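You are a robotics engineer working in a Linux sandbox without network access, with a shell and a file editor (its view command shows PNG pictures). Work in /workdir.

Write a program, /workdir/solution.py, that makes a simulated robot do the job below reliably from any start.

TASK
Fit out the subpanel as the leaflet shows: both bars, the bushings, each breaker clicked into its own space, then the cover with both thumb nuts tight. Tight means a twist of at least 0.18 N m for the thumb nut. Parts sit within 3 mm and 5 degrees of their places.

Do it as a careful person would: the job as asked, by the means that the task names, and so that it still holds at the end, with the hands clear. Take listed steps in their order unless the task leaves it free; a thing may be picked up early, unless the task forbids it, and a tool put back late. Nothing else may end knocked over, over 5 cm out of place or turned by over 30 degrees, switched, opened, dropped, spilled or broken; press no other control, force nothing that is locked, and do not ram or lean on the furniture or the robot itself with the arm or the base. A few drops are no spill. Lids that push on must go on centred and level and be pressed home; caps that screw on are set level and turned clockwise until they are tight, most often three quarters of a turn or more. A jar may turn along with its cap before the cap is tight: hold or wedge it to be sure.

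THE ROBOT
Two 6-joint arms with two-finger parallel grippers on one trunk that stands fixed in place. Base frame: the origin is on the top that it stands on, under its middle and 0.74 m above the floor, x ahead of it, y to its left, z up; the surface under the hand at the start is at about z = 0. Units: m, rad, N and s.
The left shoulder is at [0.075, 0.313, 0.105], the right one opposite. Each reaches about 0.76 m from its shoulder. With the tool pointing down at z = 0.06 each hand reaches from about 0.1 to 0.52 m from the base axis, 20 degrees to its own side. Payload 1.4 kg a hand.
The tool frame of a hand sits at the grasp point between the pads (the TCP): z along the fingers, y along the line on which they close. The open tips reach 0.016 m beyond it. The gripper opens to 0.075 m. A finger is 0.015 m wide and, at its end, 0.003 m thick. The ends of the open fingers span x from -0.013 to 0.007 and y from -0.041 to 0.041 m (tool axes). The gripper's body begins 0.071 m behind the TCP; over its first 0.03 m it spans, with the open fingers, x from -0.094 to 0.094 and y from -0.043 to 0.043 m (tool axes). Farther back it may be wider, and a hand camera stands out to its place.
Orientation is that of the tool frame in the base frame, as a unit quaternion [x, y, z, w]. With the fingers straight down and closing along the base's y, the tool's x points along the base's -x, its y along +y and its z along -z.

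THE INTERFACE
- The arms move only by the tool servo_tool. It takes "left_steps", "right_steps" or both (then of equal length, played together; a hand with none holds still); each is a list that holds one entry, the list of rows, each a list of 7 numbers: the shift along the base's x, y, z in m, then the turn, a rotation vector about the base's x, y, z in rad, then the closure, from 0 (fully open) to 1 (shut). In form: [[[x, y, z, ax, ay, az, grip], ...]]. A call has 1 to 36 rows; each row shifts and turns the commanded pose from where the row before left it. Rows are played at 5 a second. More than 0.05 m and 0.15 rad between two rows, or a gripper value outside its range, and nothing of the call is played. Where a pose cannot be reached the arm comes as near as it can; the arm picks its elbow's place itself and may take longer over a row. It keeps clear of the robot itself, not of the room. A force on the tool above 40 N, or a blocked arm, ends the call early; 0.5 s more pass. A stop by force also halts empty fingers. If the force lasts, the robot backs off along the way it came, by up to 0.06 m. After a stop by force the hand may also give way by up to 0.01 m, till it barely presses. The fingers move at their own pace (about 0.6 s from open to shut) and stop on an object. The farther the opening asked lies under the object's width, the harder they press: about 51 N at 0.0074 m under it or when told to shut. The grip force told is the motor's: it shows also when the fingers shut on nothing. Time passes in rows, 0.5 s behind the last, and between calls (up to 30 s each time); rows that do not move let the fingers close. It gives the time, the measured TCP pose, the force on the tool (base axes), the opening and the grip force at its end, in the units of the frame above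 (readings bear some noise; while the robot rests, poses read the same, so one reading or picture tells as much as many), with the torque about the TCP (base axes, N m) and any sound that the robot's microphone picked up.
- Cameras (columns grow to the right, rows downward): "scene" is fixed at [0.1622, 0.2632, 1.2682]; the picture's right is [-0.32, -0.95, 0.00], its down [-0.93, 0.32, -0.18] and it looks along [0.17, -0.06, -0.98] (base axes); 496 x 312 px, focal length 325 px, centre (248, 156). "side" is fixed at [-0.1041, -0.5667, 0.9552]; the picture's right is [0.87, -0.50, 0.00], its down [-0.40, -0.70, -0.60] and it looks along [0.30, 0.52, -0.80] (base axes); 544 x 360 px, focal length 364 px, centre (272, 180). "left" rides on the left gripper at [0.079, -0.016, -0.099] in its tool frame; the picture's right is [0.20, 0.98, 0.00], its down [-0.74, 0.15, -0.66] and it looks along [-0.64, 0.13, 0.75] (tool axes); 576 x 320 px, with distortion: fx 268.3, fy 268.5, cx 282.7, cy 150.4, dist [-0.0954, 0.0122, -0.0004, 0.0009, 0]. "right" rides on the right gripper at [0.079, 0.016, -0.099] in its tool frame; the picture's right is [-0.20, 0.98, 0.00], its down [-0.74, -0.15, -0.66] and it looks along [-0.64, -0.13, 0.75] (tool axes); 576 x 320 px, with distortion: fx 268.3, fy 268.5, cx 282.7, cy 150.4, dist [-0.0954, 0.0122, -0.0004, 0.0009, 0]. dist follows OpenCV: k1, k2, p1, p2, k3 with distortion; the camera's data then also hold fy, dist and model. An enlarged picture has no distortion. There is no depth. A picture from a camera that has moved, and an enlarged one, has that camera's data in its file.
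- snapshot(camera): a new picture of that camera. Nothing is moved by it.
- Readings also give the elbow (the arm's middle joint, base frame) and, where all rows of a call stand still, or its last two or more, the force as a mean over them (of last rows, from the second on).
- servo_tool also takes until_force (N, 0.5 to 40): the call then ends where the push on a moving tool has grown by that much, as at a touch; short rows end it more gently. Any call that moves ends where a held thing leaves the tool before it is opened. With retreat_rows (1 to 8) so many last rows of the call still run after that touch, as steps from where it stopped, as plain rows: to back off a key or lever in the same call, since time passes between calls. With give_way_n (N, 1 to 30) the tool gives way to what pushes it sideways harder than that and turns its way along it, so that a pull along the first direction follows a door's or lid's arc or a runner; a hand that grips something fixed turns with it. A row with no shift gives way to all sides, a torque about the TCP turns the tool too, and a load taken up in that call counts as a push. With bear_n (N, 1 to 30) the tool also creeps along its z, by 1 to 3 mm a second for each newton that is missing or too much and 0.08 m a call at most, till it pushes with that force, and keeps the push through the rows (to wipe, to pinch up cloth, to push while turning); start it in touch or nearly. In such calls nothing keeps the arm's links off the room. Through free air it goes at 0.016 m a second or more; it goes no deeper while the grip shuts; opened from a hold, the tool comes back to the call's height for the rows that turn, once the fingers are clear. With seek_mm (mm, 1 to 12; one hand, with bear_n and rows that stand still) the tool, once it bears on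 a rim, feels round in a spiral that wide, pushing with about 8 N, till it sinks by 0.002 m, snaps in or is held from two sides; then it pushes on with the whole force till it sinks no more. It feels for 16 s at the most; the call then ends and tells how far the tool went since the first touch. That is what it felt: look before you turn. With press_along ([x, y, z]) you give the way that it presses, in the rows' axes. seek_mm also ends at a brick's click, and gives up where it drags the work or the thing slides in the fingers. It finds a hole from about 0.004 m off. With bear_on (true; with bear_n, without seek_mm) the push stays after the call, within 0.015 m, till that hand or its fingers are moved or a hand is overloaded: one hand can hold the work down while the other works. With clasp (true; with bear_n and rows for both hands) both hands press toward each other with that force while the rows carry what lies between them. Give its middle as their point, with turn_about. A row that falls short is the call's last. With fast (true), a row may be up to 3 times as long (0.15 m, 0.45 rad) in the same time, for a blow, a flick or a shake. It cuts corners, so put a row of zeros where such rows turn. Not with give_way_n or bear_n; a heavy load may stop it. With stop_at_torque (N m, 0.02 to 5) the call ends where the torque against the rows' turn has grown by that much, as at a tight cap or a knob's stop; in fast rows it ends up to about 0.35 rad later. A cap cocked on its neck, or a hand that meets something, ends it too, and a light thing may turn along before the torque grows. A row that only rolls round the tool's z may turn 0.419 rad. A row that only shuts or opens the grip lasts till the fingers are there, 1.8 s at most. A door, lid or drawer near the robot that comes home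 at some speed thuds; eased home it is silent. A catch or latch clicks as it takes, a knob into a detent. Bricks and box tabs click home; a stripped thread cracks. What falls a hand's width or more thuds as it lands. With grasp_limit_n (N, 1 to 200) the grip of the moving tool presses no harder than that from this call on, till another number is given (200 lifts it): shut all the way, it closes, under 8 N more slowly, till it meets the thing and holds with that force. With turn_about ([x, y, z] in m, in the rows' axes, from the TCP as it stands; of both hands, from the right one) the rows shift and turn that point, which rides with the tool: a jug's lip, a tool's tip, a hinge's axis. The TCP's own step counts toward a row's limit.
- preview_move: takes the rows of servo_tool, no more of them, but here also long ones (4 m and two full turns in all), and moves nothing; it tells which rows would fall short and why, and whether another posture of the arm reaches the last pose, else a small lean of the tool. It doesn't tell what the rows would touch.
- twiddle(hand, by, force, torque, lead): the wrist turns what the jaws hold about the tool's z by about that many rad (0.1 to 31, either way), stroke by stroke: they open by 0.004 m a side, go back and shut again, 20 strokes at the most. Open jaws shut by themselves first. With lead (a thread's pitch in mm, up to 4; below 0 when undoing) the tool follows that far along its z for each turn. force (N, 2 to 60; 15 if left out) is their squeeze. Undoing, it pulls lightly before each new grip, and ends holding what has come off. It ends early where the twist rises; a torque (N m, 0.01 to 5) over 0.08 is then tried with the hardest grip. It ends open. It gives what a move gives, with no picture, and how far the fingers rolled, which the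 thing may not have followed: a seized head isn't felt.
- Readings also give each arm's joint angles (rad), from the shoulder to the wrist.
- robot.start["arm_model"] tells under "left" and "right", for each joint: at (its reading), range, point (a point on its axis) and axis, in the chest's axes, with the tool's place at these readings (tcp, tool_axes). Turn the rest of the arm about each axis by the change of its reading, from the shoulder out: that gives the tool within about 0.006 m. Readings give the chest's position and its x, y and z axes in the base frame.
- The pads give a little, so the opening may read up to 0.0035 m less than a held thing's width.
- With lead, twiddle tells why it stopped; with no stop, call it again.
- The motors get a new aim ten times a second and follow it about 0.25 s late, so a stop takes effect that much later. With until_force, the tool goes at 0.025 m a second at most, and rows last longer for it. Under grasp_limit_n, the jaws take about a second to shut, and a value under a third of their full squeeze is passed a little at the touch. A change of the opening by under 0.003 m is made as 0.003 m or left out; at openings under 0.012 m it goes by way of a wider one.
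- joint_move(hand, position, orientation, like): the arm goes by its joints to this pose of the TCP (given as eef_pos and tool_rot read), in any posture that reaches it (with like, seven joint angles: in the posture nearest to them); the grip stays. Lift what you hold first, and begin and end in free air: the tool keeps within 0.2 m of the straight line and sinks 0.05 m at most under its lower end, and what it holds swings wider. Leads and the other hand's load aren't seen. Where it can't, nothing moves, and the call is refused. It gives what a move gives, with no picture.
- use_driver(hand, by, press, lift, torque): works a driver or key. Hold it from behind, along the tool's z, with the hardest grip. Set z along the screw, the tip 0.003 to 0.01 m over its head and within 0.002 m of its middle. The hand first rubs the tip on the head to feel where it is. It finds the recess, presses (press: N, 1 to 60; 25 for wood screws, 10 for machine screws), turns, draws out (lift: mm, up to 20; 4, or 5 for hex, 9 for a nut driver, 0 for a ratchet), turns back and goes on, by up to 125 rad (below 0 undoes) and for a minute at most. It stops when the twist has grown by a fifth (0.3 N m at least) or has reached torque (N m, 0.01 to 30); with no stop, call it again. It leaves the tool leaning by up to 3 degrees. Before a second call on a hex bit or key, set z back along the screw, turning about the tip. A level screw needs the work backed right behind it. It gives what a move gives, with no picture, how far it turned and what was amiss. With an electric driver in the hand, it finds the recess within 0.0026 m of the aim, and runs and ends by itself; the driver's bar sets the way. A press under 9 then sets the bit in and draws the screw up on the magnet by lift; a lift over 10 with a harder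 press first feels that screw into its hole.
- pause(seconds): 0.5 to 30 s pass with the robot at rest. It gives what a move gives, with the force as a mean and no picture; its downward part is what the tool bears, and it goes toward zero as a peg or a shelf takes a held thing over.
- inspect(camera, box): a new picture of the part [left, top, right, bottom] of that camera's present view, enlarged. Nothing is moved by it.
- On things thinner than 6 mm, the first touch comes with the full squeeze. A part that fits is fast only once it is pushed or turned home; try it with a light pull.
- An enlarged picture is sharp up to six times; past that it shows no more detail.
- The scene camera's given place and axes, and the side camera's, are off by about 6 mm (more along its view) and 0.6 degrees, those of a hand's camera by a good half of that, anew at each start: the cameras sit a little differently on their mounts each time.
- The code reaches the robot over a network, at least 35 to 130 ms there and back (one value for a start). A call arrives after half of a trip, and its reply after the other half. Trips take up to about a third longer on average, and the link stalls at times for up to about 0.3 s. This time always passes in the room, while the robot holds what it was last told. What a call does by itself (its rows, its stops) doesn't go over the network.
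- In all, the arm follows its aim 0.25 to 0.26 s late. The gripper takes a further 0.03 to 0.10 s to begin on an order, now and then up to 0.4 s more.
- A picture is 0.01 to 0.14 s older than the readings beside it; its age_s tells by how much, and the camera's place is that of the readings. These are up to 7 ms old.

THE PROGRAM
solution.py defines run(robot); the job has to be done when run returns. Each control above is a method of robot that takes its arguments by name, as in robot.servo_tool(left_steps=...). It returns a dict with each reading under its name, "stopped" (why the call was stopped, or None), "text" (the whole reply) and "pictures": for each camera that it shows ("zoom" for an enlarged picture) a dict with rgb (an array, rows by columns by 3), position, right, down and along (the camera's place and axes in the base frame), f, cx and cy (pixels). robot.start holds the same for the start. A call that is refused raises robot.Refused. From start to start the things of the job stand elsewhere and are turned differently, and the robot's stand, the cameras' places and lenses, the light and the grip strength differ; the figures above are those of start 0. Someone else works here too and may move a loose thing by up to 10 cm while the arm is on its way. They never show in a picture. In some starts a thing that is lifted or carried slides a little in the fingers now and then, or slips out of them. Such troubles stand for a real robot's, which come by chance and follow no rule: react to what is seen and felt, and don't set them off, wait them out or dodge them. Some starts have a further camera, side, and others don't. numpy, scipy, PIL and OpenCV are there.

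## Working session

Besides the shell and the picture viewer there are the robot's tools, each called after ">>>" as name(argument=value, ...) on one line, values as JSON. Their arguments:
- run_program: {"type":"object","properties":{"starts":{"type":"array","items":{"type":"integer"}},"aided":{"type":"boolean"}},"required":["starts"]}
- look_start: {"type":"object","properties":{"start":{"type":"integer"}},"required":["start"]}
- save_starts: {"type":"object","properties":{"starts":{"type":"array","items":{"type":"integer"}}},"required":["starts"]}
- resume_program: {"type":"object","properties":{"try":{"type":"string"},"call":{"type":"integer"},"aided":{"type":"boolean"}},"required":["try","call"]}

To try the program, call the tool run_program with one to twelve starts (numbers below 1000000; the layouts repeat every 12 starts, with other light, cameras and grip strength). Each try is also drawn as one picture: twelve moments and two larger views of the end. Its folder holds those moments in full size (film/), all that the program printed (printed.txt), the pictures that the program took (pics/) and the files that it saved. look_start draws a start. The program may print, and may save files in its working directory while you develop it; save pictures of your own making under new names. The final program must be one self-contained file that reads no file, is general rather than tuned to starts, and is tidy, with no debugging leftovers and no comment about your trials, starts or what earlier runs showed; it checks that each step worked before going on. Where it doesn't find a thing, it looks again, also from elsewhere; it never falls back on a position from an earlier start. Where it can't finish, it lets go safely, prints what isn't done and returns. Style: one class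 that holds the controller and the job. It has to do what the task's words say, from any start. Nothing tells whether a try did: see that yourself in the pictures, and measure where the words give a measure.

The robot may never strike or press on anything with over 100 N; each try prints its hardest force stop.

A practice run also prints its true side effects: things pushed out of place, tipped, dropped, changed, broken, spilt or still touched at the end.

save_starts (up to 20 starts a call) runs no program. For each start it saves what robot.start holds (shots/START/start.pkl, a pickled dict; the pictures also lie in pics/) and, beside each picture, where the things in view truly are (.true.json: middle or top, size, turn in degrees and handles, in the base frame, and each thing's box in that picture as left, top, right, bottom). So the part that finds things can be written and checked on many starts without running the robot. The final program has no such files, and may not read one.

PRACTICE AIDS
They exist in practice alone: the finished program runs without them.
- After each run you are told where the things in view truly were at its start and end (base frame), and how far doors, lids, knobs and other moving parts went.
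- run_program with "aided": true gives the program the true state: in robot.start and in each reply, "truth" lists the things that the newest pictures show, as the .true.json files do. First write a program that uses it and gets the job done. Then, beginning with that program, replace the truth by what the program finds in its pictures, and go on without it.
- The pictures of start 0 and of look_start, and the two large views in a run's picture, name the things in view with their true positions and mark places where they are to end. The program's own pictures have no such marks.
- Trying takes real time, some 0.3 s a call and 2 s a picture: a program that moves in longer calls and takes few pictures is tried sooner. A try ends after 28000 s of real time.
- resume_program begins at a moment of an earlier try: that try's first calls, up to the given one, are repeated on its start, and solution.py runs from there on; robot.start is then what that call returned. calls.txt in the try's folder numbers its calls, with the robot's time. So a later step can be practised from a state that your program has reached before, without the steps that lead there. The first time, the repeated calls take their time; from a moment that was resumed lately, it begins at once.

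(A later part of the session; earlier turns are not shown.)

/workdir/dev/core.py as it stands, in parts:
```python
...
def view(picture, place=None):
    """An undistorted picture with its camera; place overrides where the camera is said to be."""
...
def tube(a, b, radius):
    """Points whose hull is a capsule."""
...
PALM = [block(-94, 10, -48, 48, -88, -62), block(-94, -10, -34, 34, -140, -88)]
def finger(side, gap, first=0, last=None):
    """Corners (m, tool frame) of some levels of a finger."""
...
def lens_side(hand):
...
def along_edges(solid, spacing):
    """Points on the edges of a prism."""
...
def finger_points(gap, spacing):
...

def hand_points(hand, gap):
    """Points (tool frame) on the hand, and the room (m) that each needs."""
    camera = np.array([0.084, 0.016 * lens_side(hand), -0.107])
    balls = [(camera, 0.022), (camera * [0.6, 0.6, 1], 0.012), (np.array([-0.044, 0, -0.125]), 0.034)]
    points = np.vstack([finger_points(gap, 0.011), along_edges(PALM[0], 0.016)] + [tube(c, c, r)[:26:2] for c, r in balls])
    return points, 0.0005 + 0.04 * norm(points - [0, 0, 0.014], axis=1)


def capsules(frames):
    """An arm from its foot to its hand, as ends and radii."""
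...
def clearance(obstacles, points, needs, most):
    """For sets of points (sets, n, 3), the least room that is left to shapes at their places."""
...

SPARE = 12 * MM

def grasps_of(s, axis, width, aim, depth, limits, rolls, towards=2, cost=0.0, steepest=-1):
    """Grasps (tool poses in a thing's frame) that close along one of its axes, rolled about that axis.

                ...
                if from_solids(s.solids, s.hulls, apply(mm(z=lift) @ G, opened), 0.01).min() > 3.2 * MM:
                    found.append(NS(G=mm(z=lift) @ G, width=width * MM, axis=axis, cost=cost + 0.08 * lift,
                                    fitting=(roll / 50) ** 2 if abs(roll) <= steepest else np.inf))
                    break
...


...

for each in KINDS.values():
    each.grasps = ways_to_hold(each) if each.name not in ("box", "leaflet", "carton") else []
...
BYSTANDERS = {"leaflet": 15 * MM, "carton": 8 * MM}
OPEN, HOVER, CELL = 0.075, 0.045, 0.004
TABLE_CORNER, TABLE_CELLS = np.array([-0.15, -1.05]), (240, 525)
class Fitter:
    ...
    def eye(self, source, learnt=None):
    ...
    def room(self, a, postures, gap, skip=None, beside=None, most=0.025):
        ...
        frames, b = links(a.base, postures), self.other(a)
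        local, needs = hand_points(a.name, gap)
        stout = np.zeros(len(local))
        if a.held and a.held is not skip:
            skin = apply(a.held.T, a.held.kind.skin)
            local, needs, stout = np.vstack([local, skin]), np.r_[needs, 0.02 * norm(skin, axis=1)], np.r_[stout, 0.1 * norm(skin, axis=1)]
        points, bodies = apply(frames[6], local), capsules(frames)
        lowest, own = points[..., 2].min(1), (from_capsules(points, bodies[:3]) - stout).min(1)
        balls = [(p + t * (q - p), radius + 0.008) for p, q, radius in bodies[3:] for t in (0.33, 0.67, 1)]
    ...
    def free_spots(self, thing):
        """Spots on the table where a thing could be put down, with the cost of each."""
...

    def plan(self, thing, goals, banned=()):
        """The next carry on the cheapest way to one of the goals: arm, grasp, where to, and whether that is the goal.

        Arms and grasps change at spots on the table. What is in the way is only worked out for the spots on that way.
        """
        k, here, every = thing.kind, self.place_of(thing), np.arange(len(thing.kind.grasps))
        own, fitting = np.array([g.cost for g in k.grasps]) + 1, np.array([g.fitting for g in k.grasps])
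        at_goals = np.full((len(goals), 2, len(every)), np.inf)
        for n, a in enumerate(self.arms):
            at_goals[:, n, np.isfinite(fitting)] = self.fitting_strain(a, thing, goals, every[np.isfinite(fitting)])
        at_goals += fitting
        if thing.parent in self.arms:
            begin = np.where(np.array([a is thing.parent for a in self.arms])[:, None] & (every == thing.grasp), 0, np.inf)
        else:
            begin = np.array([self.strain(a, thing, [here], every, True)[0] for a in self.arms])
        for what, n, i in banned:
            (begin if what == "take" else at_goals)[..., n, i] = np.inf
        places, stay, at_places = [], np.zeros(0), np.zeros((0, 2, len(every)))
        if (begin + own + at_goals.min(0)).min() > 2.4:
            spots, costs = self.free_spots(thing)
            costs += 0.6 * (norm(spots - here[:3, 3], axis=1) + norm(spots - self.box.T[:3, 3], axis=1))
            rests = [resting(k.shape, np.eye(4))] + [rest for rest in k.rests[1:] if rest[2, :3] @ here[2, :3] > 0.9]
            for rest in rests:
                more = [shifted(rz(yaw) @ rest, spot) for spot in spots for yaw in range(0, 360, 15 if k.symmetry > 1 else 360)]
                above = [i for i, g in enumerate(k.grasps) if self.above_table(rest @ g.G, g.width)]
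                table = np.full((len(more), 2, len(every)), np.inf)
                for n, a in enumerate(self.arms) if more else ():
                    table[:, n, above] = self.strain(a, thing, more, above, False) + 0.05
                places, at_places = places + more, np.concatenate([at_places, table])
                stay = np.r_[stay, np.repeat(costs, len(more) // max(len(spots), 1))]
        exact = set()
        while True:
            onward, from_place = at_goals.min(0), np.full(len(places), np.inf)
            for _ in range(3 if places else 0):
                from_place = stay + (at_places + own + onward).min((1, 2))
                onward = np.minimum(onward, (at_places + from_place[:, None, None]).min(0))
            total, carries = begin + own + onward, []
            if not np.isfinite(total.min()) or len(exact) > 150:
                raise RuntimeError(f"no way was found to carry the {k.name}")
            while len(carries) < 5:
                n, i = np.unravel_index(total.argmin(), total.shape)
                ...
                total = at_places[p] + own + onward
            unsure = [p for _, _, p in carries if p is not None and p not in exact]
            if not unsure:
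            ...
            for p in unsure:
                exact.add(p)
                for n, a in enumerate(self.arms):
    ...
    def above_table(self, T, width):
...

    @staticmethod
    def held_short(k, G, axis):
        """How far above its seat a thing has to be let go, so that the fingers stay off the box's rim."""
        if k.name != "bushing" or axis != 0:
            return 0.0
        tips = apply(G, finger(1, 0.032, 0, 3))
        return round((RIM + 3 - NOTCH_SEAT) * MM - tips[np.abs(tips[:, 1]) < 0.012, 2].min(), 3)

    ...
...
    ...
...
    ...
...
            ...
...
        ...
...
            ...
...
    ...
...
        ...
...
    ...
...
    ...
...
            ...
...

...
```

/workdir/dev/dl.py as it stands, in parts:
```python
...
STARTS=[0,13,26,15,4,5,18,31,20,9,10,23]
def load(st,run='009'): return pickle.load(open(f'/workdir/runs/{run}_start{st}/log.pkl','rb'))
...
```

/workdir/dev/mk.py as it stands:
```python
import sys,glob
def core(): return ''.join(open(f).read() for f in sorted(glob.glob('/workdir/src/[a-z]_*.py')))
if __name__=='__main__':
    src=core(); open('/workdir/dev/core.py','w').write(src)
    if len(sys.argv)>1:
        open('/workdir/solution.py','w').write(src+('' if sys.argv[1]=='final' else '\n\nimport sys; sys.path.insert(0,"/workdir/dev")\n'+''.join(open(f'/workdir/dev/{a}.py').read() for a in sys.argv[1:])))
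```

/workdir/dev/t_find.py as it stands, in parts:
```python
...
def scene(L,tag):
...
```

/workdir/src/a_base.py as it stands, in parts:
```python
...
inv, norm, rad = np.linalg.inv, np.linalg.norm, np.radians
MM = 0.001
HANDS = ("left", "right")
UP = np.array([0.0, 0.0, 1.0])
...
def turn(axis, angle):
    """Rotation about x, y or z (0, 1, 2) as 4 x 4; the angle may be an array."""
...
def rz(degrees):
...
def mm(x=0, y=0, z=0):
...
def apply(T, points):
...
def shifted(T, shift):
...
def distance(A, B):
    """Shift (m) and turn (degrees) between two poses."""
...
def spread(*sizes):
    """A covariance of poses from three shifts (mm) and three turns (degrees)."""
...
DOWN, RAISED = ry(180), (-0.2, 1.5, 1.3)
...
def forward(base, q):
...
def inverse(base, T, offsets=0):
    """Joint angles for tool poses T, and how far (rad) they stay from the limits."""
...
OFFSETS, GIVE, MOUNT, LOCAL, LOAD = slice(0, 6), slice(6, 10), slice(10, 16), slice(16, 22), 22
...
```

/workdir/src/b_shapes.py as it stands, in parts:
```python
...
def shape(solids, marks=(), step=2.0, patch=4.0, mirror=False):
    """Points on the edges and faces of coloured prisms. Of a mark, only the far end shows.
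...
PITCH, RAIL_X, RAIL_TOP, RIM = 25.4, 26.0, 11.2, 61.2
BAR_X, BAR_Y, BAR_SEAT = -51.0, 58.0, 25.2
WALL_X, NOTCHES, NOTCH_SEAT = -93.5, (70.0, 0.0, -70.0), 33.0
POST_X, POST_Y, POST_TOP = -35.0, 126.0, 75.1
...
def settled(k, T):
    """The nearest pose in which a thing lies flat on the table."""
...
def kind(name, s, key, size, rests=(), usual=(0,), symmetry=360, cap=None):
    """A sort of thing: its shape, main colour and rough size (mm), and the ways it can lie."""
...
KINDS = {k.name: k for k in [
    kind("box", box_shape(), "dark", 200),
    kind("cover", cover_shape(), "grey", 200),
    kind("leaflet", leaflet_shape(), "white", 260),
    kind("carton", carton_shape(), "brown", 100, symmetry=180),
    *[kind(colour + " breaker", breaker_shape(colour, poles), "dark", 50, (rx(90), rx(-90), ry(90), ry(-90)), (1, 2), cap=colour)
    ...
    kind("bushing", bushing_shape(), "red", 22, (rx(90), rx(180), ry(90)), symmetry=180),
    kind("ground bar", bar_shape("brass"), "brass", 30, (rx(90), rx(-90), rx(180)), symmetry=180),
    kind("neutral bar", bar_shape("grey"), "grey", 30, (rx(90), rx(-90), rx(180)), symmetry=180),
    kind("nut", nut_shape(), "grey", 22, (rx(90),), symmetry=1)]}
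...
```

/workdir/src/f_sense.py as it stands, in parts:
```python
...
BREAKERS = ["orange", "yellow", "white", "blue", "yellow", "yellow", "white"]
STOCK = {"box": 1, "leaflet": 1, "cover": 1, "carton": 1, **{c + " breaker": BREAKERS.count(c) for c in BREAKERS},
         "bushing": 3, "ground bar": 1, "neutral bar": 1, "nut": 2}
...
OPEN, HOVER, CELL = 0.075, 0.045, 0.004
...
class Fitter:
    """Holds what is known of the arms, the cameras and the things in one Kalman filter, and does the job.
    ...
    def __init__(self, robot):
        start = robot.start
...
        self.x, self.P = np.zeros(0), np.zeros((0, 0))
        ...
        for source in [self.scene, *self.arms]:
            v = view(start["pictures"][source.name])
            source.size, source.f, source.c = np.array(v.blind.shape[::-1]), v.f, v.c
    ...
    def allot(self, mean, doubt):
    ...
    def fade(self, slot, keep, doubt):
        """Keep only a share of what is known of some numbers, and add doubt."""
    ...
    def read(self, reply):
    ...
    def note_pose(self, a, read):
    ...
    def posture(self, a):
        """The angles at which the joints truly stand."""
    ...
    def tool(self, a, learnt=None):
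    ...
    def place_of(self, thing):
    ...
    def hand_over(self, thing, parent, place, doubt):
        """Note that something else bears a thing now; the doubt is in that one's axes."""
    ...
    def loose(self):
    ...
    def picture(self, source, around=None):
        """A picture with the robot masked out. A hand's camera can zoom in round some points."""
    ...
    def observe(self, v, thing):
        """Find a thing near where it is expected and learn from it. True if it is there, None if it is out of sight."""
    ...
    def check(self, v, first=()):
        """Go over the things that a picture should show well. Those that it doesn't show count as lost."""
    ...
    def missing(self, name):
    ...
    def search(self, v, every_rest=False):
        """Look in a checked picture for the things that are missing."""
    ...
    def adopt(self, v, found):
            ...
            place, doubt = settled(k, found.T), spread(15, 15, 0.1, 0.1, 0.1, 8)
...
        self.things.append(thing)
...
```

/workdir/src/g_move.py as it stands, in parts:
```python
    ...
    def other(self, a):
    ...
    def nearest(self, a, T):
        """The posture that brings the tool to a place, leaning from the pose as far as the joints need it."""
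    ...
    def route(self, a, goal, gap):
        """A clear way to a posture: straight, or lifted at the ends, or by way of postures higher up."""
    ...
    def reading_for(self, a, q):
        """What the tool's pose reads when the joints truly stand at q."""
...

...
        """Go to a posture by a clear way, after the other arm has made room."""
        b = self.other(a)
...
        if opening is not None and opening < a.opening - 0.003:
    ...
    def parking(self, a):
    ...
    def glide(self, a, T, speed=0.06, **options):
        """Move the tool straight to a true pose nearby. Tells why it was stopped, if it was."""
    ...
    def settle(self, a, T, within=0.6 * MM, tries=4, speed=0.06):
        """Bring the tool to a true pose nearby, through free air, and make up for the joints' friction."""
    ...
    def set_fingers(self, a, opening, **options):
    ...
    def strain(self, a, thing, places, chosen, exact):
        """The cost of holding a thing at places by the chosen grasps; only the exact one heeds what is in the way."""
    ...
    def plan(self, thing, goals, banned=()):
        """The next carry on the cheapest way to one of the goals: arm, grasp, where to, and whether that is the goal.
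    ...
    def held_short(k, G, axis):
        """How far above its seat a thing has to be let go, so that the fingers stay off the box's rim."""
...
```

```bash
cd /workdir; wc -l src/*.py; grep -n "def settled\|^MASS\|^SLAB\|NOTCH_SEAT\|RAISED =" src/a_base.py src/b_shapes.py; grep -n "def judge" src/d_find.py
python3 - <<'E'
def sub(f,a,b,n=1):
    s=open(f).read(); assert s.count(a)>=1,(f,a); open(f,'w').write(s.replace(a,b,n))
sub('/workdir/src/f_sense.py','thing = NS(kind=k, T=place, parent=None, lost=False, slot=self.allot(np.zeros(6), doubt))','thing = NS(slot=self.allot(np.zeros(6), doubt), kind=k, T=place, parent=None, lost=False)')
E
cat > src/h_job.py <<'E'

    # ------------------------------------------------------------ getting to know the room

    def survey(self):
        """Look over the table until everything is found, with the arms out of the way if need be."""
        for swing in (None, 1.9, 0.6, 2.45, -0.3):
            for a in self.arms if swing is not None else ():
                if not a.held and self.box:
                    self.travel(a, np.r_[np.sign(a.base[1]) * swing, RAISED, 0, 0], alone=True)
            v = self.picture(self.scene)
            self.check(v)
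            self.search(v, every_rest=swing is not None and self.busy)
            if not any(self.missing(name) for name in STOCK):
                break
        self.things = [t for t in self.things if not t.lost]

    def calibrate(self, a, count):
        """Look at the box from very different postures, to learn where the hand and its camera truly are."""
        rng, middle = np.random.default_rng(1), apply(self.box.T, self.box.kind.shape.centre)
        azimuth = np.arctan2(*(middle[:2] - a.base)[::-1])
        Q = rng.uniform([azimuth - 0.9, -0.5, 0.9, 0.2, -0.8, -1.9], [azimuth + 0.9, 0.9, 2.2, 1.45, 0.8, 1.9], (30000, 6))
        x, y, z = apply(inv(forward(a.base, Q) @ a.lens), middle[None])[:, 0].T
        Q = Q[(z > 0.2) & (z < 0.38) & (np.abs(x / z) < 0.35) & (np.abs(y / z + 0.15) < 0.15)][:200]
        room, lowest = self.room(a, Q, OPEN, beside=self.parking(self.other(a)), most=0.05)
        Q, used = Q[(room > 0.04) & (lowest > 0.12)], []
        for _ in range(count):
            far = np.min([norm((Q - q) * [1, 1.5, 1.5, 1.5, 1.5, 0.7], axis=1) for q in used], 0) if used else np.zeros(len(Q))
            used.append(Q[(far - 0.2 * np.abs(Q - self.posture(a)).max(1)).argmax()])
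            self.travel(a, used[-1])
            self.check(self.picture(a))

    # ------------------------------------------------------------ taking and putting down

    def hover(self, a, T, opening=None):
        self.travel(a, self.nearest(a, shifted(T, HOVER * UP)), opening)

    def rise(self, a, height=HOVER):
        self.settle(a, forward(a.base, self.nearest(a, shifted(self.tool(a), height * UP))), 4 * MM, speed=0.08)

    def corners_of(self, thing, grow=0.0):
        s = thing.kind.shape
        return apply(self.place_of(thing), s.corners + grow * np.sign(s.corners - s.centre))

    def take(self, a, thing, index):
        """Pick a thing up from the table by one of its grasps."""
        k, g = thing.kind, thing.kind.grasps[index]
        self.hover(a, thing.T @ g.G, g.width + SPARE)
        for _ in range(3):
            self.fade(thing.slot, 1, spread(1, 1, 0, 0, 0, 1.5))
            self.check(self.picture(a), [thing])
            if any(t.lost for t in self.things):
                raise RuntimeError("a thing is not where it was")
            over = self.nearest(a, shifted(thing.T @ g.G, HOVER * UP))
            shift, angle = distance(self.tool(a), forward(a.base, over))
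            if shift < 0.008 and angle < 6:
                break
            self.travel(a, over)
        if k.name != "cover":
            self.observe(self.picture(a, self.corners_of(thing, 0.004)), thing)
        if not np.isfinite(self.strain(a, thing, [thing.T], [index], True)).all():
            raise RuntimeError(f"there is no room to take the {k.name} this way")
        T = thing.T @ g.G
        self.settle(a, shifted(T, 0.022 * UP), 1.5 * MM, 2, 0.08)
        self.settle(a, shifted(T, 0.006 * UP), 1.0 * MM, 2)
        self.settle(a, T, 0.8 * MM, 2)
        self.set_fingers(a, 0.0)
        if abs(a.gap + 0.0015 - g.width) > 0.004:
            self.let_go(a, g.width)
            raise RuntimeError(f"the fingers did not close on the {k.name}")
        self.hand_over(thing, a, self.tool(a) @ inv(g.G), spread(1.2, 0.3, 1.2, 0.8, 2, 0.8))
        thing.grasp = index
        self.rise(a, 0.03)
        self.look_at_load(a)

    def look_at_load(self, a):
        """See how the thing in a hand sits."""
        thing = a.held
        self.fade(thing.slot, 1, spread(0.7, 0.1, 0.7, 0.2, 1.5, 0.2))
        if a.gap < thing.kind.grasps[thing.grasp].width - 0.006:
            raise RuntimeError(f"the {thing.kind.name} has left the fingers")
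        return self.observe(self.picture(a, self.corners_of(thing, 0.004)), thing)

    def let_go(self, a, width):
        self.set_fingers(a, width + SPARE)
        self.rise(a)

    def carry_to(self, a, place):
        return place @ inv(a.held.T)

    def put_down(self, a, place):
        """Set the thing in a hand down on the table."""
        thing = a.held
        self.hover(a, self.carry_to(a, place))
        self.check(self.picture(a))
        self.look_at_load(a)
        T = self.carry_to(a, place)
        self.settle(a, shifted(T, 0.010 * UP), 1.0 * MM, 3)
        self.settle(a, shifted(T, 0.003 * UP), 0.8 * MM, 2)
        self.glide(a, shifted(T, -0.5 * MM * UP), 0.02)
        self.hand_over(thing, None, settled(thing.kind, self.place_of(thing)), spread(1.5, 1.5, 0.1, 0.1, 0.1, 2))
        self.let_go(a, thing.kind.grasps[thing.grasp].width)

    def fetch(self, name, seats):
        """Get a thing of a kind into a hand, held so that it can go into one of its seats (box frame)."""
        for _ in range(5):
            goals = [self.box.T @ seat for seat in seats]
            options = [t for t in self.loose() if t.kind.name == name]
            thing = min(options, key=lambda t: distance(t.T, goals[0])[0])
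            carry = self.plan(thing, goals)
            self.take(carry.arm, thing, carry.grasp)
            if carry.final:
                return carry.arm, inv(self.box.T) @ carry.place
            self.put_down(carry.arm, carry.place)
        raise RuntimeError(f"the {name} did not get into a fitting grasp")


def steps():
    """The leaflet's steps: the kind of thing and the poses (box frame) in any of which it sits right."""
    def either_way(T):
        return [T @ rz(90), T @ rz(-90)]
    found = [("neutral bar", either_way(mm(BAR_X, BAR_Y, BAR_SEAT))), ("ground bar", either_way(mm(BAR_X, -BAR_Y, BAR_SEAT)))]
    found += [("bushing", either_way(mm(WALL_X, y, NOTCH_SEAT))) for y in NOTCHES]
    left = 4 * PITCH
    for colour in BREAKERS:
        width = PITCH * (2 if colour == "orange" else 1)
        found.append((colour + " breaker", [mm(RAIL_X, left - width / 2, RAIL_TOP)]))
        left -= width
    return found + [("cover", [mm(z=RIM)])] + [("nut", [mm(POST_X, y, RIM + 2)]) for y in (POST_Y, -POST_Y)]
E
python3 - <<'E'
def sub(f,a,b,n=1):
    s=open(f).read(); assert s.count(a)>=1,(f,a); open(f,'w').write(s.replace(a,b,n))
G='/workdir/src/g_move.py'
sub(G,'def travel(self, a, goal, opening=None):','def travel(self, a, goal, opening=None, alone=False):')
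sub(G,'''if np.abs(self.posture(b) - self.parking(b)).max() > 0.15 and np.abs(goal - self.parking(a)).max() > 0:
            self.travel(b, self.parking(b))''','''if not alone and np.abs(self.posture(b) - self.parking(b)).max() > 0.15:
            self.travel(b, self.parking(b), alone=True)''')
sub('/workdir/src/f_sense.py','self.robot, self.things, self.box = robot, [], None','self.robot, self.things, self.box, self.busy = robot, [], None, False')
E
cat > dev/t_plan.py <<'E'
# offline: survey from saved mosaics, then plan and route the whole job kinematically
from dl import *
class Fake:
    def __init__(s,st):
        s.L=load(st); s.start=pickle.load(open(f'/workdir/shots/{st%12}/start.pkl','rb')); s.tiles=[]
    def inspect(s,camera,box): return {'pictures':{'zoom':s.tiles.pop(0)}}
def surveyed(st):
    import os
    r=Fake(st); F=Fitter(r); F.scene.lens=view(r.L[0]['pic']).T; c=f'/tmp/sv{st}.pkl'
    if os.path.exists(c):
        th,F.x,F.P,F.slats,F.to_slats=pickle.load(open(c,'rb'))
        F.things=[NS(**{**t,'kind':KINDS[t['kind']]}) for t in th]; F.box=F.things[0]; return F
    for tag in('up','park'):
        P=[l for l in r.L if l['tag']==tag]; F.read(P[0]['last']); r.tiles=[l['pic'] for l in P]
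        v=F.picture(F.scene); F.check(v); F.search(v)
    print(st,'missing',[n for n in STOCK if F.missing(n)],'lost',[t.kind.name for t in F.things if t.lost])
    F.things=[t for t in F.things if not t.lost]
    pickle.dump(([{**vars(t),'kind':t.kind.name} for t in F.things],F.x,F.P,F.slats,F.to_slats),open(c,'wb')); return F
def put(F,a,q): F.note_pose(a,F.reading_for(a,q))
if __name__=='__main__':
  for st in map(int,sys.argv[1:]) if sys.argv[1:] else STARTS:
    t0=time.time(); F=surveyed(st); t1=time.time(); out=[]; tp=0
    for a in F.arms: put(F,a,F.parking(a))
    def go(a,T,gap):
        b=F.other(a); put(F,b,F.parking(b)); a.gap=gap; q=F.nearest(a,shifted(T,HOVER*UP))
        try: F.route(a,q,gap)
        except RuntimeError as e: out.append('NOWAY')
        put(F,a,q)
    for name,seats in steps():
        goals=[F.box.T@s for s in seats]; opts=[t for t in F.loose() if t.kind.name==name]
        if not opts: out.append(name+' none'); continue
        th=min(opts,key=lambda t:distance(t.T,goals[0])[0]); s=''.join(w[0] for w in name.split())+':'
        for _ in range(5):
            t=time.time()
            try: c=F.plan(th,goals)
            except RuntimeError as e: s+='NOPLAN'; F.hand_over(th,F.box,goals[0],spread(*[1]*6)); break
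            tp+=time.time()-t; a=c.arm; g=th.kind.grasps[c.grasp]; lean=lambda T:'%.0f'%np.degrees(np.arccos(np.clip(-T[2,2],-1,1)))
            s+='%s%d(%s>%s)'%(a.name[0],g.axis,lean(th.T@g.G),lean(c.place@g.G))
            go(a,th.T@g.G,g.width+SPARE); F.hand_over(th,a,F.tool(a)@inv(g.G),spread(*[1]*6)); th.grasp=c.grasp
            go(a,shifted(c.place,(F.held_short(th.kind,g.G,g.axis) if c.final else 0)*UP)@g.G,g.width); F.hand_over(th,F.box if c.final else None,c.place,spread(*[1]*6)); a.gap=g.width+SPARE
            if c.final: break
        out.append(s)
    print(st,F.box.T[:2,3].round(3),'survey %.0f plan %.0f all %.0f'%(t1-t0,tp,time.time()-t1),' '.join(out),flush=True)
E
python3 dev/mk.py; cd dev; export OMP_NUM_THREADS=1 OPENBLAS_NUM_THREADS=1; (timeout 550 python3 t_plan.py 0 26 2>&1 | tail -20) & (timeout 550 python3 t_plan.py 9 2>&1 | tail -20); wait
```

```text
  162 src/a_base.py
  200 src/b_shapes.py
  161 src/c_view.py
  236 src/d_find.py
  168 src/e_body.py
  227 src/f_sense.py
  251 src/g_move.py
 1405 total
src/a_base.py:100:DOWN, RAISED = ry(180), (-0.2, 1.5, 1.3)
src/b_shapes.py:93:WALL_X, NOTCHES, NOTCH_SEAT = -93.5, (70.0, 0.0, -70.0), 33.0
src/b_shapes.py:168:def settled(k, T):
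src/b_shapes.py:199:MASS = {"cover": 0.5, "breaker": 0.12, "bar": 0.1}
src/b_shapes.py:200:SLAB = shape([(block(-97, 97, -147, 147, 0, 20), "grey")], step=50, patch=50)
99:def judge(v, k, T, others=()):
9 missing [] lost []
9 [ 0.248 -0.292] survey 17 plan 7 all 11 nb:l1(30>30) gb:NOPLAN b:r1(0>0) b:r1(10>10)r0(15>15) b:r1(10>10) ob:r0(36>54)r0(6>6) yb:NOPLAN wb:r0(0>0)r0(30>60)r0(12>12) bb:r0(12>12)r0(30>60)r0(12>12) yb:r0(30>60)r0(0>0) yb:r0(42>48)r0(6>6) wb:r0(30>60)r0(6>6) c:r0(12>10) n:r1(0>0) n:r1(40>40)r1(0>0)
0 missing [] lost []
0 [0.293 0.157] survey 10 plan 7 all 11 nb:l1(0>0) gb:NOPLAN b:l1(10>10) b:l1(0>0) b:l1(40>40) ob:r0(0>0)r0(36>54)l0(12>12) yb:NOPLAN wb:l0(36>54)l0(12>12) bb:NOPLAN yb:r0(30>60)l0(12>12) yb:r0(30>60)l0(12>12) wb:NOPLAN c:l0(3>0) n:l1(40>40)l1(0>0) n:r1(0>0)
26 missing [] lost []
26 [ 0.236 -0.302] survey 19 plan 6 all 10 nb:NOPLAN gb:r1(10>10) b:r1(10>10) b:NOPLAN b:r1(30>30)r1(10>10) ob:NOPLAN yb:r0(0>0)r0(30>60)r0(6>6) wb:r0(36>54)r0(12>12) bb:NOPLAN yb:NOPLAN yb:r0(0>0)r0(30>60)r0(12>12) wb:r0(30>60)r0(6>6) c:r0(10>10) n:r1(10>10)r1(0>0) n:r1(0>0)
```

```bash
cd /workdir; cat > dev/ed.py <<'E'
import glob
def sub(f,a,b,n=1):
    f=glob.glob(f'/workdir/src/{f}_*.py')[0] if len(f)==1 else f
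    s=open(f).read(); assert s.count(a)>=1,(f,a); open(f,'w').write(s.replace(a,b,n))
def method(f,name,new):
    """replace a whole def (method or function) by name"""
    import re
    f=glob.glob(f'/workdir/src/{f}_*.py')[0]; s=open(f).read()
    m=re.search(r'^( *)def %s\(.*?(?=\n\n+(?:\1)?[^\s]|\n\n+ {0,4}(?:def |@|# ---)|\n*\Z)'%name,s,re.S|re.M); assert m,name
    open(f,'w').write(s[:m.start()]+new.strip('\n')+s[m.end():])
E
cd dev; python3 - <<'E'
from ed import *
sub('g','''        exact = set()
        while True:''','''        exact = np.zeros(len(places), bool)
        while True:''')
sub('g','from_place = stay + (at_places','from_place = stay + 0.025 * exact.sum() * ~exact + (at_places')
sub('g','len(exact) > 150','exact.sum() > 200')
sub('g','if p is not None and p not in exact]','if p is not None and not exact[p]]')
sub('g','exact.add(p)','exact[p] = True')
sub('g','more, above, False) + 0.05','more, above, False) + 0.1')
E
python3 mk.py; export OMP_NUM_THREADS=1 OPENBLAS_NUM_THREADS=1; (timeout 570 python3 t_plan.py 0 13 26 15 4 5 2>&1 | tail -20) & (timeout 570 python3 t_plan.py 18 31 20 9 10 23 2>&1 | tail -20); wait
```

```text
0 [0.293 0.157] survey 0 plan 5 all 8 nb:l1(0>0) gb:NOPLAN b:l1(10>10) b:l1(0>0) b:l1(40>40) ob:r0(0>0)r0(36>54)l0(12>12) yb:NOPLAN wb:l0(36>54)l0(12>12) bb:NOPLAN yb:r0(30>60)l0(12>12) yb:r0(30>60)l0(12>12) wb:NOPLAN c:l0(3>0) n:l1(40>40)l1(0>0) n:r1(0>0)
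13 missing [] lost []
13 [0.291 0.145] survey 12 plan 5 all 9 nb:l1(0>0) gb:l1(30>30)l1(10>10) b:l0(5>5) b:l1(10>10) b:r1(20>20) ob:r0(36>54)l0(12>12) yb:l0(42>48)l0(12>12) wb:NOPLAN bb:NOPLAN yb:r0(30>60)l0(12>12) yb:r0(30>60)l0(12>12) wb:r0(42>48)r0(18>18) c:l0(2>0) n:l1(40>40)l1(0>0) n:r1(0>0)
26 [ 0.236 -0.302] survey 0 plan 5 all 9 nb:NOPLAN gb:r1(10>10) b:r1(10>10) b:NOPLAN b:r1(30>30)r1(10>10) ob:NOPLAN yb:r0(0>0)r0(36>54)r0(12>12) wb:r0(36>54)r0(12>12) bb:NOPLAN yb:NOPLAN yb:r0(0>0)r0(30>60)r0(12>12) wb:r0(30>60)r0(6>6) c:r0(10>10) n:r1(10>10)r1(0>0) n:r1(0>0)
15 missing ['yellow breaker'] lost []
15 [0.297 0.144] survey 23 plan 2 all 5 nb:l1(0>0) gb:l1(40>40)l1(10>10) b:l1(20>20) b:l1(10>10) b:l1(0>0) ob:r0(36>54)l0(18>18) yb:NOPLAN wb:NOPLAN bb:r0(42>48)l0(18>18) yb:NOPLAN yellow breaker none wb:r0(30>60)l0(12>12) c:l0(10>10) n:l1(0>0) n:r1(0>0)
4 missing ['carton'] lost []
4 [ 0.25  -0.316] survey 18 plan 3 all 6 nb:l1(30>30) gb:NOPLAN b:r1(10>10) b:NOPLAN b:r1(0>0) ob:r0(30>60)r0(6>6) yb:r0(12>12)r0(30>60)r0(6>6) wb:r0(36>54)r0(6>6) bb:r0(42>48)r0(12>12) yb:r0(42>48)r0(12>12) yb:NOPLAN wb:NOPLAN c:r0(9>10) n:r1(0>0) n:r1(0>0)
5 missing ['carton'] lost []
5 [ 0.295 -0.296] survey 11 plan 4 all 7 nb:r1(0>0) gb:NOPLAN b:r1(0>0) b:r1(20>20) b:r1(0>0) ob:r0(0>0)r0(48>42)r0(6>6) yb:r0(6>6)r0(30>60)r0(12>12) wb:r0(0>0)r0(30>60)r0(6>6) bb:r0(30>60)r0(6>6) yb:NOPLAN yb:NOPLAN wb:NOPLAN c:NOPLAN n:r1(0>0) n:r1(40>40)r1(0>0)
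18 missing ['neutral bar'] lost []
18 [ 0.244 -0.299] survey 18 plan 7 all 11 neutral bar none gb:r1(10>10) b:r0(0>0) b:r0(20>20) b:r0(5>5) ob:NOPLAN yb:r0(42>48)r0(12>12) wb:r0(6>6)r0(30>60)r0(12>12) bb:r0(36>54)r0(12>12) yb:r0(12>12)r0(30>60)r0(6>6) yb:NOPLAN wb:r0(24>66)r0(0>0) c:r0(10>10) n:r1(40>40)r1(0>0) n:r1(40>40)r1(0>0)
31 missing ['carton'] lost []
31 [ 0.292 -0.304] survey 16 plan 8 all 11 nb:l1(30>30) gb:l1(40>40)r1(0>0) b:r1(0>0) b:r1(10>10) b:l1(40>40)r1(0>0) ob:r0(42>48)r0(6>6) yb:r0(0>0)r0(36>54)r0(12>12) wb:r0(12>12)r0(30>60)r0(6>6) bb:r0(42>48)r0(12>12) yb:r0(0>0)r0(30>60)r0(12>12) yb:r0(42>48)r0(12>12) wb:r0(6>6)r0(30>60)r0(0>0) c:r0(10>10) n:r1(40>40)r1(0>0) n:r1(40>40)r1(0>0)
20 missing [] lost []
20 [0.286 0.356] survey 14 plan 4 all 7 nb:NOPLAN gb:NOPLAN b:l1(0>0) b:l1(20>20) b:l1(30>30) ob:NOPLAN yb:NOPLAN wb:l0(18>18)r0(42>48)l0(18>18) bb:r0(12>12)r0(30>60)l0(6>6) yb:r0(42>48)l0(6>6) yb:NOPLAN wb:l0(42>48)l0(0>0) c:l0(10>10) n:l1(20>20)l1(0>0) n:l1(0>0)
9 [ 0.248 -0.292] survey 0 plan 6 all 9 nb:l1(30>30) gb:NOPLAN b:r1(0>0) b:r1(10>10)r0(15>15) b:r1(10>10) ob:r0(36>54)r0(6>6) yb:NOPLAN wb:r0(0>0)r0(30>60)r0(12>12) bb:r0(12>12)r0(30>60)r0(12>12) yb:r0(30>60)r0(6>6) yb:r0(42>48)r0(6>6) wb:r0(30>60)r0(6>6) c:r0(12>10) n:r1(0>0) n:r1(40>40)r1(0>0)
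10 missing [] lost []
10 [ 0.236 -0.307] survey 12 plan 4 all 8 nb:l1(30>30) gb:NOPLAN b:r1(10>10) b:NOPLAN b:l1(40>40)r1(10>10) ob:r0(48>42)r0(12>12) yb:r0(12>12)r0(30>60)r0(12>12) wb:NOPLAN bb:r0(0>0)r0(30>60)r0(6>6) yb:r0(24>66)r0(12>12) yb:r0(42>48)r0(6>6) wb:NOPLAN c:r0(2>0) n:NOPLAN n:r1(0>0)
23 missing ['leaflet', 'neutral bar'] lost []
23 [0.249 0.197] survey 18 plan 5 all 8 neutral bar none gb:l1(40>40)l1(10>10) b:l0(5>5) b:l1(0>0) b:l1(40>40)l1(0>0) ob:NOPLAN yb:r0(36>54)l0(18>18) wb:l0(30>60)l0(12>12) bb:r0(30>60)l0(12>12) yb:r0(30>60)l0(6>6) yb:r0(30>60)l0(6>6) wb:r0(6>6)r0(30>60)l0(12>12) c:l0(0>0) n:l1(40>40)l1(0>0) n:NOPLAN
```

```bash
cd /workdir/dev; cat > t_plan2.py <<'E'
from t_plan import *
for st in STARTS:
    F=surveyed(st); o=[]
    for a in F.arms: put(F,a,F.parking(a))
    for t in F.loose():
        if not t.kind.grasps: continue
        ev=np.arange(len(t.kind.grasps)); ab=np.array([F.above_table(t.T@g.G,g.width) for g in t.kind.grasps])
        ik=np.array([F.strain(a,t,[t.T],ev,False)[0] for a in F.arms]); ex=np.array([F.strain(a,t,[t.T],ev,True)[0] for a in F.arms])
        if np.isfinite(ex).sum()<1:
            c=apply(t.T,t.kind.shape.centre); a=min(F.arms,key=lambda a:norm(c[:2]-a.base)); d=c[:2]-a.base
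            rel=np.degrees(np.arctan2(t.T[1,0],t.T[0,0])-np.arctan2(d[1],d[0]))%360
            o.append('%s r%.2f yaw%.0f ik%d'%(''.join(w[0] for w in t.kind.name.split()),norm(d),rel,(np.isfinite(ik)&ab).sum()))
    print(st,' | '.join(o))
E
python3 t_plan2.py
```

```text
0 wb r0.45 yaw276 ik0 | wb r0.51 yaw149 ik13 | yb r0.44 yaw301 ik0 | bb r0.25 yaw40 ik12 | gb r0.55 yaw54 ik1
13 wb r0.47 yaw173 ik13 | bb r0.30 yaw205 ik10
26 ob r0.57 yaw222 ik0 | bb r0.50 yaw205 ik0 | yb r0.45 yaw306 ik0 | nb r0.55 yaw67 ik1
15 wb r0.46 yaw182 ik9 | yb r0.41 yaw57 ik3 | yb r0.25 yaw355 ik12
4 yb r0.58 yaw310 ik0 | wb r0.61 yaw9 ik0 | gb r0.59 yaw19 ik1
5 yb r0.51 yaw304 ik0 | wb r0.65 yaw167 ik0 | yb r0.57 yaw345 ik0 | gb r0.54 yaw107 ik0
18 ob r0.49 yaw264 ik0 | yb r0.48 yaw335 ik0
31 
20 ob r0.19 yaw239 ik9 | yb r0.38 yaw18 ik10 | yb r0.39 yaw80 ik3 | gb r0.64 yaw324 ik0 | nb r0.67 yaw2 ik0
9 gb r0.58 yaw92 ik1 | yb r0.38 yaw284 ik2
10 wb r0.48 yaw219 ik0 | wb r0.26 yaw69 ik3 | gb r0.57 yaw146 ik3 | n r0.10 yaw57 ik63
23 bb r0.27 yaw345 ik10 | ob r0.40 yaw80 ik3 | n r0.65 yaw4 ik0
```

```bash
cd /workdir/dev; python3 - <<'E'
from ed import *
method('e','hand_points','''
def hand_outline(hand):
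    """Points (tool frame) on the shut hand, how each moves as the hand opens, and the room (m) that each needs."""
    camera = np.array([0.084, 0.016 * lens_side(hand), -0.107])
    balls = [(camera, 0.022), (camera * [0.6, 0.6, 1], 0.012), (np.array([-0.044, 0, -0.125]), 0.034)]
    fingers = finger_points(1e-6, 0.011)
    points = np.vstack([fingers, along_edges(PALM[0], 0.016)] + [tube(c, c, r)[:26:2] for c, r in balls])
    opens = np.sign(points) * [0, 0.5, 0] * (np.arange(len(points)) < len(fingers))[:, None]
    return points, opens, 0.0005 + 0.04 * norm(points - [0, 0, 0.014], axis=1)


OUTLINES = {hand: hand_outline(hand) for hand in HANDS}


def hand_points(hand, gaps):
    points, opens, needs = OUTLINES[hand]
    return points + np.asarray(gaps)[..., None, None] * opens, needs
''')
sub('e','SPARE = 12 * MM','OPEN, SPARE = 0.075, 10 * MM')
sub('f','OPEN, HOVER, CELL = 0.075, 0.045, 0.004','HOVER, CELL = 0.045, 0.004')
sub('e','found.append(NS(G=mm(z=lift) @ G, width=width * MM, axis=axis, cost=cost + 0.08 * lift,\n                                    fitting','found.append(NS(G=mm(z=lift) @ G, width=width * MM, opening=width * MM + SPARE, axis=axis, odd=False,\n                                    cost=cost + 0.08 * lift, fitting')
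sub('e','''for each in KINDS.values():''','''def grips_of(k):
    """The blocks of a thing that fingers can close on: axis, and least and greatest x, y and z (mm)."""
    half = k.shape.corners[:, 1].max() / MM
    return {"breaker": [(0, (-20, -half, 46), (20, half, 60)), (1, (-37, -half, 0), (37, half, 46)),
                        (2, (20, -half, 0), (37, half, 46)), (2, (-37, -half, 0), (-20, half, 46)),
                        (2, (-20, -half, 0), (2, half, 60))],
            "bar": [(axis, (-45, -7, 0), (45, 7, 15)) for axis in (1, 2)],
            "bushing": [(axis, (-16, -8, 0), (16, 8, 26)) for axis in range(3)],
            "nut": [(1, (-6, -12.5, 0), (6, 12.5, 15)), (2, (-9, -9, 0), (9, 9, 15))],
            "cover": [(0, (-14, -30, 2), (-6, 30, 22))]}[k.family]


def odd_grasps(k, place, reachable):
    """Grasps that are tilted or skewed to a thing's faces, for one that lies awkwardly."""
    rng, found, count = np.random.default_rng(0), [], 12000
    pad = np.array([(x, 0, z) for z in np.arange(15, -12, -2) for x in np.arange(4, -7 - 0.75 * (16 - z), -2)]) * MM
    for axis, low, high in grips_of(k):
        low, high, normal = np.array(low) * MM, np.array(high) * MM, place[:3, axis]
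        if abs(normal[2]) > 0.5:
            continue
        width, thin = high[axis] - low[axis], high[axis] - low[axis] < 0.017
        lean, azimuth = rad(60) * np.sqrt(rng.random(count)), rng.uniform(0, 2 * np.pi, count)
        z = np.c_[np.sin(lean) * np.cos(azimuth), np.sin(lean) * np.sin(azimuth), -np.cos(lean)]
        spin = turn(2, rng.uniform(0, 2 * np.pi, count) * (k.family == "nut" and axis == 1))
        skew = rng.normal(0, rad(25 if thin else 8), count)
        y = (turn(2, skew) @ place @ spin)[:, :3, axis] * rng.choice([-1, 1], (count, 1))
        y = np.cross(z, np.cross(UP, y))
        y /= norm(y, axis=1)[:, None]
        G = np.tile(np.eye(4), (count, 1, 1))
        G[:, :3, :3] = np.swapaxes((place @ spin)[:, :3, :3], 1, 2) @ np.stack([np.cross(y, z), y, z], -1)
        aim = np.where(np.arange(3) == axis, (low + high) / 2, rng.uniform(low, high, (count, 3)))
        G[:, :3, 3] = aim - G[:, :3, :3] @ [-0.001, 0, 0.016]
        tilt, square = np.abs(np.arcsin(y[:, 2])), np.abs(G[:, axis, 1])
        opening = np.minimum(width / square + 0.02 * np.abs(np.tan(skew)) + 0.015 * np.tan(tilt) + SPARE - 2 * MM, OPEN)
        i = np.flatnonzero((tilt < rad(28)) & (square > 0.68) & (apply(place, aim)[:, 2] < 0.04))
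        i = i[reachable(place @ spin[i] @ G[i])][:1200]
        areas = []
        for side in (-1, 1):
            points = apply(G[i], pad) + side * G[i, None, :3, 1] * (width / 2 / square[i])[:, None, None]
            areas.append(4 * np.delete((points > low) & (points < high), axis, -1).all(-1).sum(1))
        i, area = i[np.min(areas, 0) > 50], np.min(areas, 0)[np.min(areas, 0) > 50]
        fingers = finger_points(1e-6, 3 * MM)
        fingers = fingers[fingers[:, 2] > -0.04]
        fingers = apply(spin[i] @ G[i], fingers + np.sign(fingers) * [0, 0.5, 0] * opening[i, None, None])
        free = (clearance([(k.shape, np.eye(4), 0)], fingers, np.zeros(fingers.shape[1]), 0.01) > 2.2 * MM) \\
            & (apply(place, fingers)[..., 2].min(1) > 2 * MM)
        cost = 1 + (tilt[i] / rad(20)) ** 2 + (skew[i] / rad(35 if thin else 15)) ** 2 + 60 / area \\
            + 10 * norm(aim[i] - k.shape.centre, axis=1)
        found += [NS(G=spin[j] @ G[j], width=width, opening=opening[j], axis=axis, odd=True, cost=c, fitting=np.inf)
                  for j, c in zip(i[free], cost[free])]
    return found


for each in KINDS.values():''')
sub('g','''        local, needs = hand_points(a.name, gap)
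        stout = np.zeros(len(local))
        if a.held and a.held is not skip:
            skin = apply(a.held.T, a.held.kind.skin)
            local, needs, stout = np.vstack([local, skin]), np.r_[needs, 0.02 * norm(skin, axis=1)], np.r_[stout, 0.1 * norm(skin, axis=1)]
        points, bodies = apply(frames[6], local), capsules(frames)
''','''        local, needs = hand_points(a.name, gap)
        points, bodies, stout = apply(frames[6], local), capsules(frames), np.zeros(len(needs))
        if a.held and a.held is not skip:
            skin = apply(a.held.T, a.held.kind.skin)
            points = np.concatenate([points, apply(frames[6], skin)], 1)
            needs, stout = np.r_[needs, 0.02 * norm(skin, axis=1)], np.r_[stout, 0.1 * norm(skin, axis=1)]
''')
method('g','strain','''
    def strain(self, a, thing, places, grasps, exact=True):
        """The cost of holding a thing at places by grasps; only the exact one heeds what is in the way."""
        q, margin = self.reach(a, np.array(places)[:, None] @ np.array([g.G for g in grasps]).reshape(-1, 4, 4))
        cost = np.where(margin > 0, 0.35 * np.exp(-np.maximum(margin, 0) / 0.15), np.inf)
        which = np.isfinite(cost)
        if exact and which.any():
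            openings = np.broadcast_to([g.opening for g in grasps], cost.shape)[which]
            room = self.room(a, q[which], openings, thing, self.parking(self.other(a)), 0.012)[0]
            cost[which] += np.where(room > 0, 1.5 * np.exp(-np.maximum(room, 0) / 0.003), np.inf)
        return cost

    def reach(self, a, tools):
        """Postures for tool poses, and what the joints have to spare (rad) there and a little higher up."""
        offsets = self.x[a.slot][OFFSETS]
        q, margin = inverse(a.base, tools, offsets)
        return q, np.minimum(margin - 0.055, inverse(a.base, shifted(tools, 0.02 * UP), offsets)[1] - 0.02)

    def first_grasps(self, thing, banned):
        """The grasps to plan with, and what it costs each arm to begin with each."""
        grasps, here = list(thing.kind.grasps), self.place_of(thing)
        if thing.parent is not None and thing.parent is not self.box:
            grasps.append(NS(**{**vars(thing.grasp), "G": inv(thing.T)}))
            return grasps, np.array([[np.inf] * (len(grasps) - 1) + [0 if a is thing.parent else np.inf] for a in self.arms])

        def costs(some):
            cost = np.array([self.strain(a, thing, [here], some)[0] for a in self.arms])
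            for a, T in banned:
                cost[self.arms.index(a), [max(np.divide(distance(here @ g.G, T), (0.012, 12))) < 1 for g in some]] = np.inf
            return cost

        begin = costs(grasps)
        if (begin + [g.cost for g in grasps]).min() > 1.5:
            odd = odd_grasps(thing.kind, here, lambda tools: np.any([self.reach(a, tools)[1] > 0 for a in self.arms], 0))
            cost = costs(odd)
            best = np.argsort(cost.min(0) + [g.cost for g in odd])[:8]
            grasps, begin = grasps + [odd[i] for i in best], np.c_[begin, cost[:, best]]
        return grasps, begin
''')
method('g','plan','''
    def plan(self, thing, goals, banned=()):
        """The next carry on the cheapest way to one of the goals: arm, grasp, where to, and whether that is the goal.

        Arms and grasps change at spots on the table. What is in the way is only worked out for the spots on that way.
        Banned are pairs of an arm and a tool pose that have failed.
        """
        k, here = thing.kind, self.place_of(thing)
        grasps, begin = self.first_grasps(thing, banned)
        own = np.array([g.cost for g in grasps]) + 1
        at_goals = np.array([[self.fitting_strain(a, thing, goal, grasps, banned) for a in self.arms] for goal in goals])
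        places, stay, at_places = [], np.zeros(0), np.zeros((0, *begin.shape))
        if np.isfinite(begin.min()) and (begin + own + at_goals.min(0)).min() > 2.4:
            spots, costs = self.free_spots(thing)
            costs += 0.6 * (norm(spots - here[:3, 3], axis=1) + norm(spots - self.box.T[:3, 3], axis=1))
            lying = max(k.rests, key=lambda rest: rest[2, :3] @ here[2, :3])
            for rest in [k.rests[0]] + [lying] * (lying is not k.rests[0]):
                more = [shifted(rz(yaw) @ rest, spot) for spot in spots for yaw in range(0, 360, 15)]
                above = [i for i, g in enumerate(grasps) if (rest is lying if g.odd else self.above_table(rest @ g.G, g.opening))]
                table = np.full((len(more), *begin.shape), np.inf)
                for n, a in enumerate(self.arms) if more else ():
                    table[:, n, above] = self.strain(a, thing, more, [grasps[i] for i in above], False) + 0.1
                places, at_places, stay = places + more, np.concatenate([at_places, table]), np.r_[stay, np.repeat(costs, 24)]
        exact, regular = np.zeros(len(places), bool), np.where([g.odd for g in grasps], np.inf, own)
        while exact.sum() < 200:
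            onward, from_place = at_goals.min(0), np.full(len(places), np.inf)
            for _ in range(3 if places else 0):
                from_place = stay + 0.025 * exact.sum() * ~exact + (at_places + regular + onward).min((1, 2))
                onward = np.minimum(onward, (at_places + from_place[:, None, None]).min(0))
            total, carries = begin + own + onward, []
            cost = total.min()
            if not np.isfinite(cost):
                break
            while len(carries) < 5 and (not carries or carries[-1][2] is not None):
                n, i = np.unravel_index(total.argmin(), total.shape)
                p = None if at_goals[:, n, i].min() <= onward[n, i] else (at_places[:, n, i] + from_place).argmin()
                carries.append((n, i, p))
                total = total if p is None else at_places[p] + regular + onward
            unsure = [p for _, _, p in carries if p is not None and not exact[p]]
            if not unsure:
                n, i, p = carries[0]
                return NS(thing=thing, arm=self.arms[n], grasp=grasps[i], final=p is None, cost=cost,
                          place=goals[at_goals[:, n, i].argmin()] if p is None else places[p])
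            for p in unsure:
                exact[p] = True
                for n, a in enumerate(self.arms):
                    chosen = np.flatnonzero(np.isfinite(at_places[p, n]))
                    at_places[p, n, chosen] = self.strain(a, thing, [places[p]], [grasps[i] for i in chosen])[0]
        return None
''')
method('g','above_table','''
    @staticmethod
    def above_table(T, opening):
        points, needs = hand_points("left", opening)
        return (points @ T[2, :3] + T[2, 3] > needs).all()
''')
method('g','fitting_strain','''
    def fitting_strain(self, a, thing, goal, grasps, banned):
        """The cost of holding a thing in its place, or as near to it as the fingers can go."""
        cost = np.array([g.fitting for g in grasps])
        which = np.flatnonzero(np.isfinite(cost))
        short = np.array([self.held_short(thing.kind, grasps[i]) for i in which])
        raised = [NS(G=shifted(grasps[i].G, height * UP), opening=grasps[i].opening) for i, height in zip(which, short)]
        cost[which] += self.strain(a, thing, [goal], raised)[0] + 40 * short
        for b, T in banned:
            cost[which[[b is a and max(np.divide(distance(goal @ g.G, T), (0.012, 8))) < 1 for g in raised]]] = np.inf
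        return cost
''')
sub('g','def held_short(k, G, axis):','def held_short(k, grasp):')
sub('g','or axis != 0:','or grasp.axis != 0:')
sub('g','apply(G, finger(1, 0.032, 0, 3))','apply(grasp.G, finger_points(0.032, 2 * MM))')
sub('g','return round((RIM + 3 - NOTCH_SEAT) * MM - tips[np.abs(tips[:, 1]) < 0.012, 2].min(), 3)','return (RIM + 3 - NOTCH_SEAT) * MM - tips[np.abs(tips[:, 1]) < 0.008, 2].min()')
s=open('t_plan.py').read()
s=s[:s.index("        th=min(opts")]+'''        s=''.join(w[0] for w in name.split())+':'
        for _ in range(5):
            t=time.time(); cs=[c for c in(F.plan(th,goals) for th in opts) if c]; tp+=time.time()-t
            if not cs: s+='NOPLAN'; F.hand_over(opts[0],F.box,goals[0],spread(*[1]*6)); break
            c=min(cs,key=lambda c:c.cost); th=c.thing; opts=[th]; a=c.arm; g=c.grasp; lean=lambda T:'%.0f'%np.degrees(np.arccos(np.clip(-T[2,2],-1,1)))
            s+='%s%d%s(%s>%s)'%(a.name[0],g.axis,'*%.1f'%g.cost if g.odd else '',lean(th.T@g.G),lean(c.place@g.G))
            go(a,th.T@g.G,g.opening); F.hand_over(th,a,F.tool(a)@inv(g.G),spread(*[1]*6)); th.grasp=g
            go(a,shifted(c.place,(F.held_short(th.kind,g) if c.final else 0)*UP)@g.G,g.width); F.hand_over(th,F.box if c.final else None,c.place,spread(*[1]*6)); a.gap=g.opening
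            if c.final: break
        out.append(s)
    print(st,'plan %.0f all %.0f'%(tp,time.time()-t1),' '.join(o for o in out if '*' in o or 'NO' in o),flush=True)
'''
open('t_plan.py','w').write(s)
E
python3 mk.py; export OMP_NUM_THREADS=1 OPENBLAS_NUM_THREADS=1; (timeout 570 python3 t_plan.py 0 13 26 15 4 5 2>&1 | tail -12) & (timeout 570 python3 t_plan.py 18 31 20 9 10 23 2>&1 | tail -12); wait
```

```text
0 plan 10 all 13 gb:l1*2.1(36>36)l1(10>10) wb:r2*1.4(23>23)r0(42>48)l0(12>12) bb:r2*1.4(15>15)r0(30>60)l0(6>6) yb:l2*2.2(5>5)r0(30>60)r0(18>18)
13 plan 9 all 13 bb:l2*1.5(28>28)r0(30>60)l0(6>6) wb:l2*1.7(16>16)r0(30>60)l0(12>12)
26 plan 10 all 14 nb:l1*2.5(39>39)r1(0>0) b:NOPLAN ob:r2*1.3(48>48)r0(42>48)r0(0>0) bb:r2*1.5(20>20)r0(42>48)r0(6>6) yb:r2*1.4(19>19)r0(42>48)r0(6>6)
15 plan 8 all 12 yb:r2*1.5(3>3)r0(30>60)l0(6>6) yb:l2*2.0(19>19)l0(30>60)l0(6>6) wb:l2*1.5(6>6)l0(36>54)l0(0>0)
4 plan 7 all 10 gb:r1*2.1(29>29)r1(0>0) yb:r2*1.5(42>42)r0(42>48)r0(6>6) wb:r2*1.4(48>48)r0(42>48)r0(6>6)
5 plan 9 all 12 gb:l1*1.7(19>19)r1(0>0) yb:r2*1.4(25>25)r0(36>54)r0(6>6) yb:r2*1.4(45>45)r0(42>48)r0(6>6) wb:r2*2.0(48>48)r0(42>48)r0(6>6) c:NOPLAN
18 plan 11 all 14 ob:r2*1.4(4>4)r0(48>42)r0(6>6) yb:r2*1.4(24>24)r0(42>48)r0(6>6)
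31 plan 9 all 13 
20 plan 11 all 14 nb:l1*2.0(43>43)l1(0>0) gb:l1*2.3(46>46)l1(0>0) ob:r2*1.4(29>29)l0(42>48)l0(12>12) yb:l2*1.4(2>2)l0(30>60)l0(6>6) yb:l2*1.8(12>12)l0(30>60)l0(6>6)
9 plan 8 all 11 gb:r1*2.0(33>33)r1(0>0) yb:r2*1.5(9>9)r0(42>48)r0(6>6)
10 plan 8 all 11 gb:r1*2.1(47>47)r1(0>0) b:NOPLAN wb:r2*1.5(4>4)r0(42>48)r0(6>6) wb:r2*1.5(14>14)r0(30>60)r0(6>6) n:NOPLAN
23 plan 10 all 13 ob:l2*1.2(35>35)l0(42>48)l0(12>12) n:l1*2.5(44>44)l1(0>0)
```

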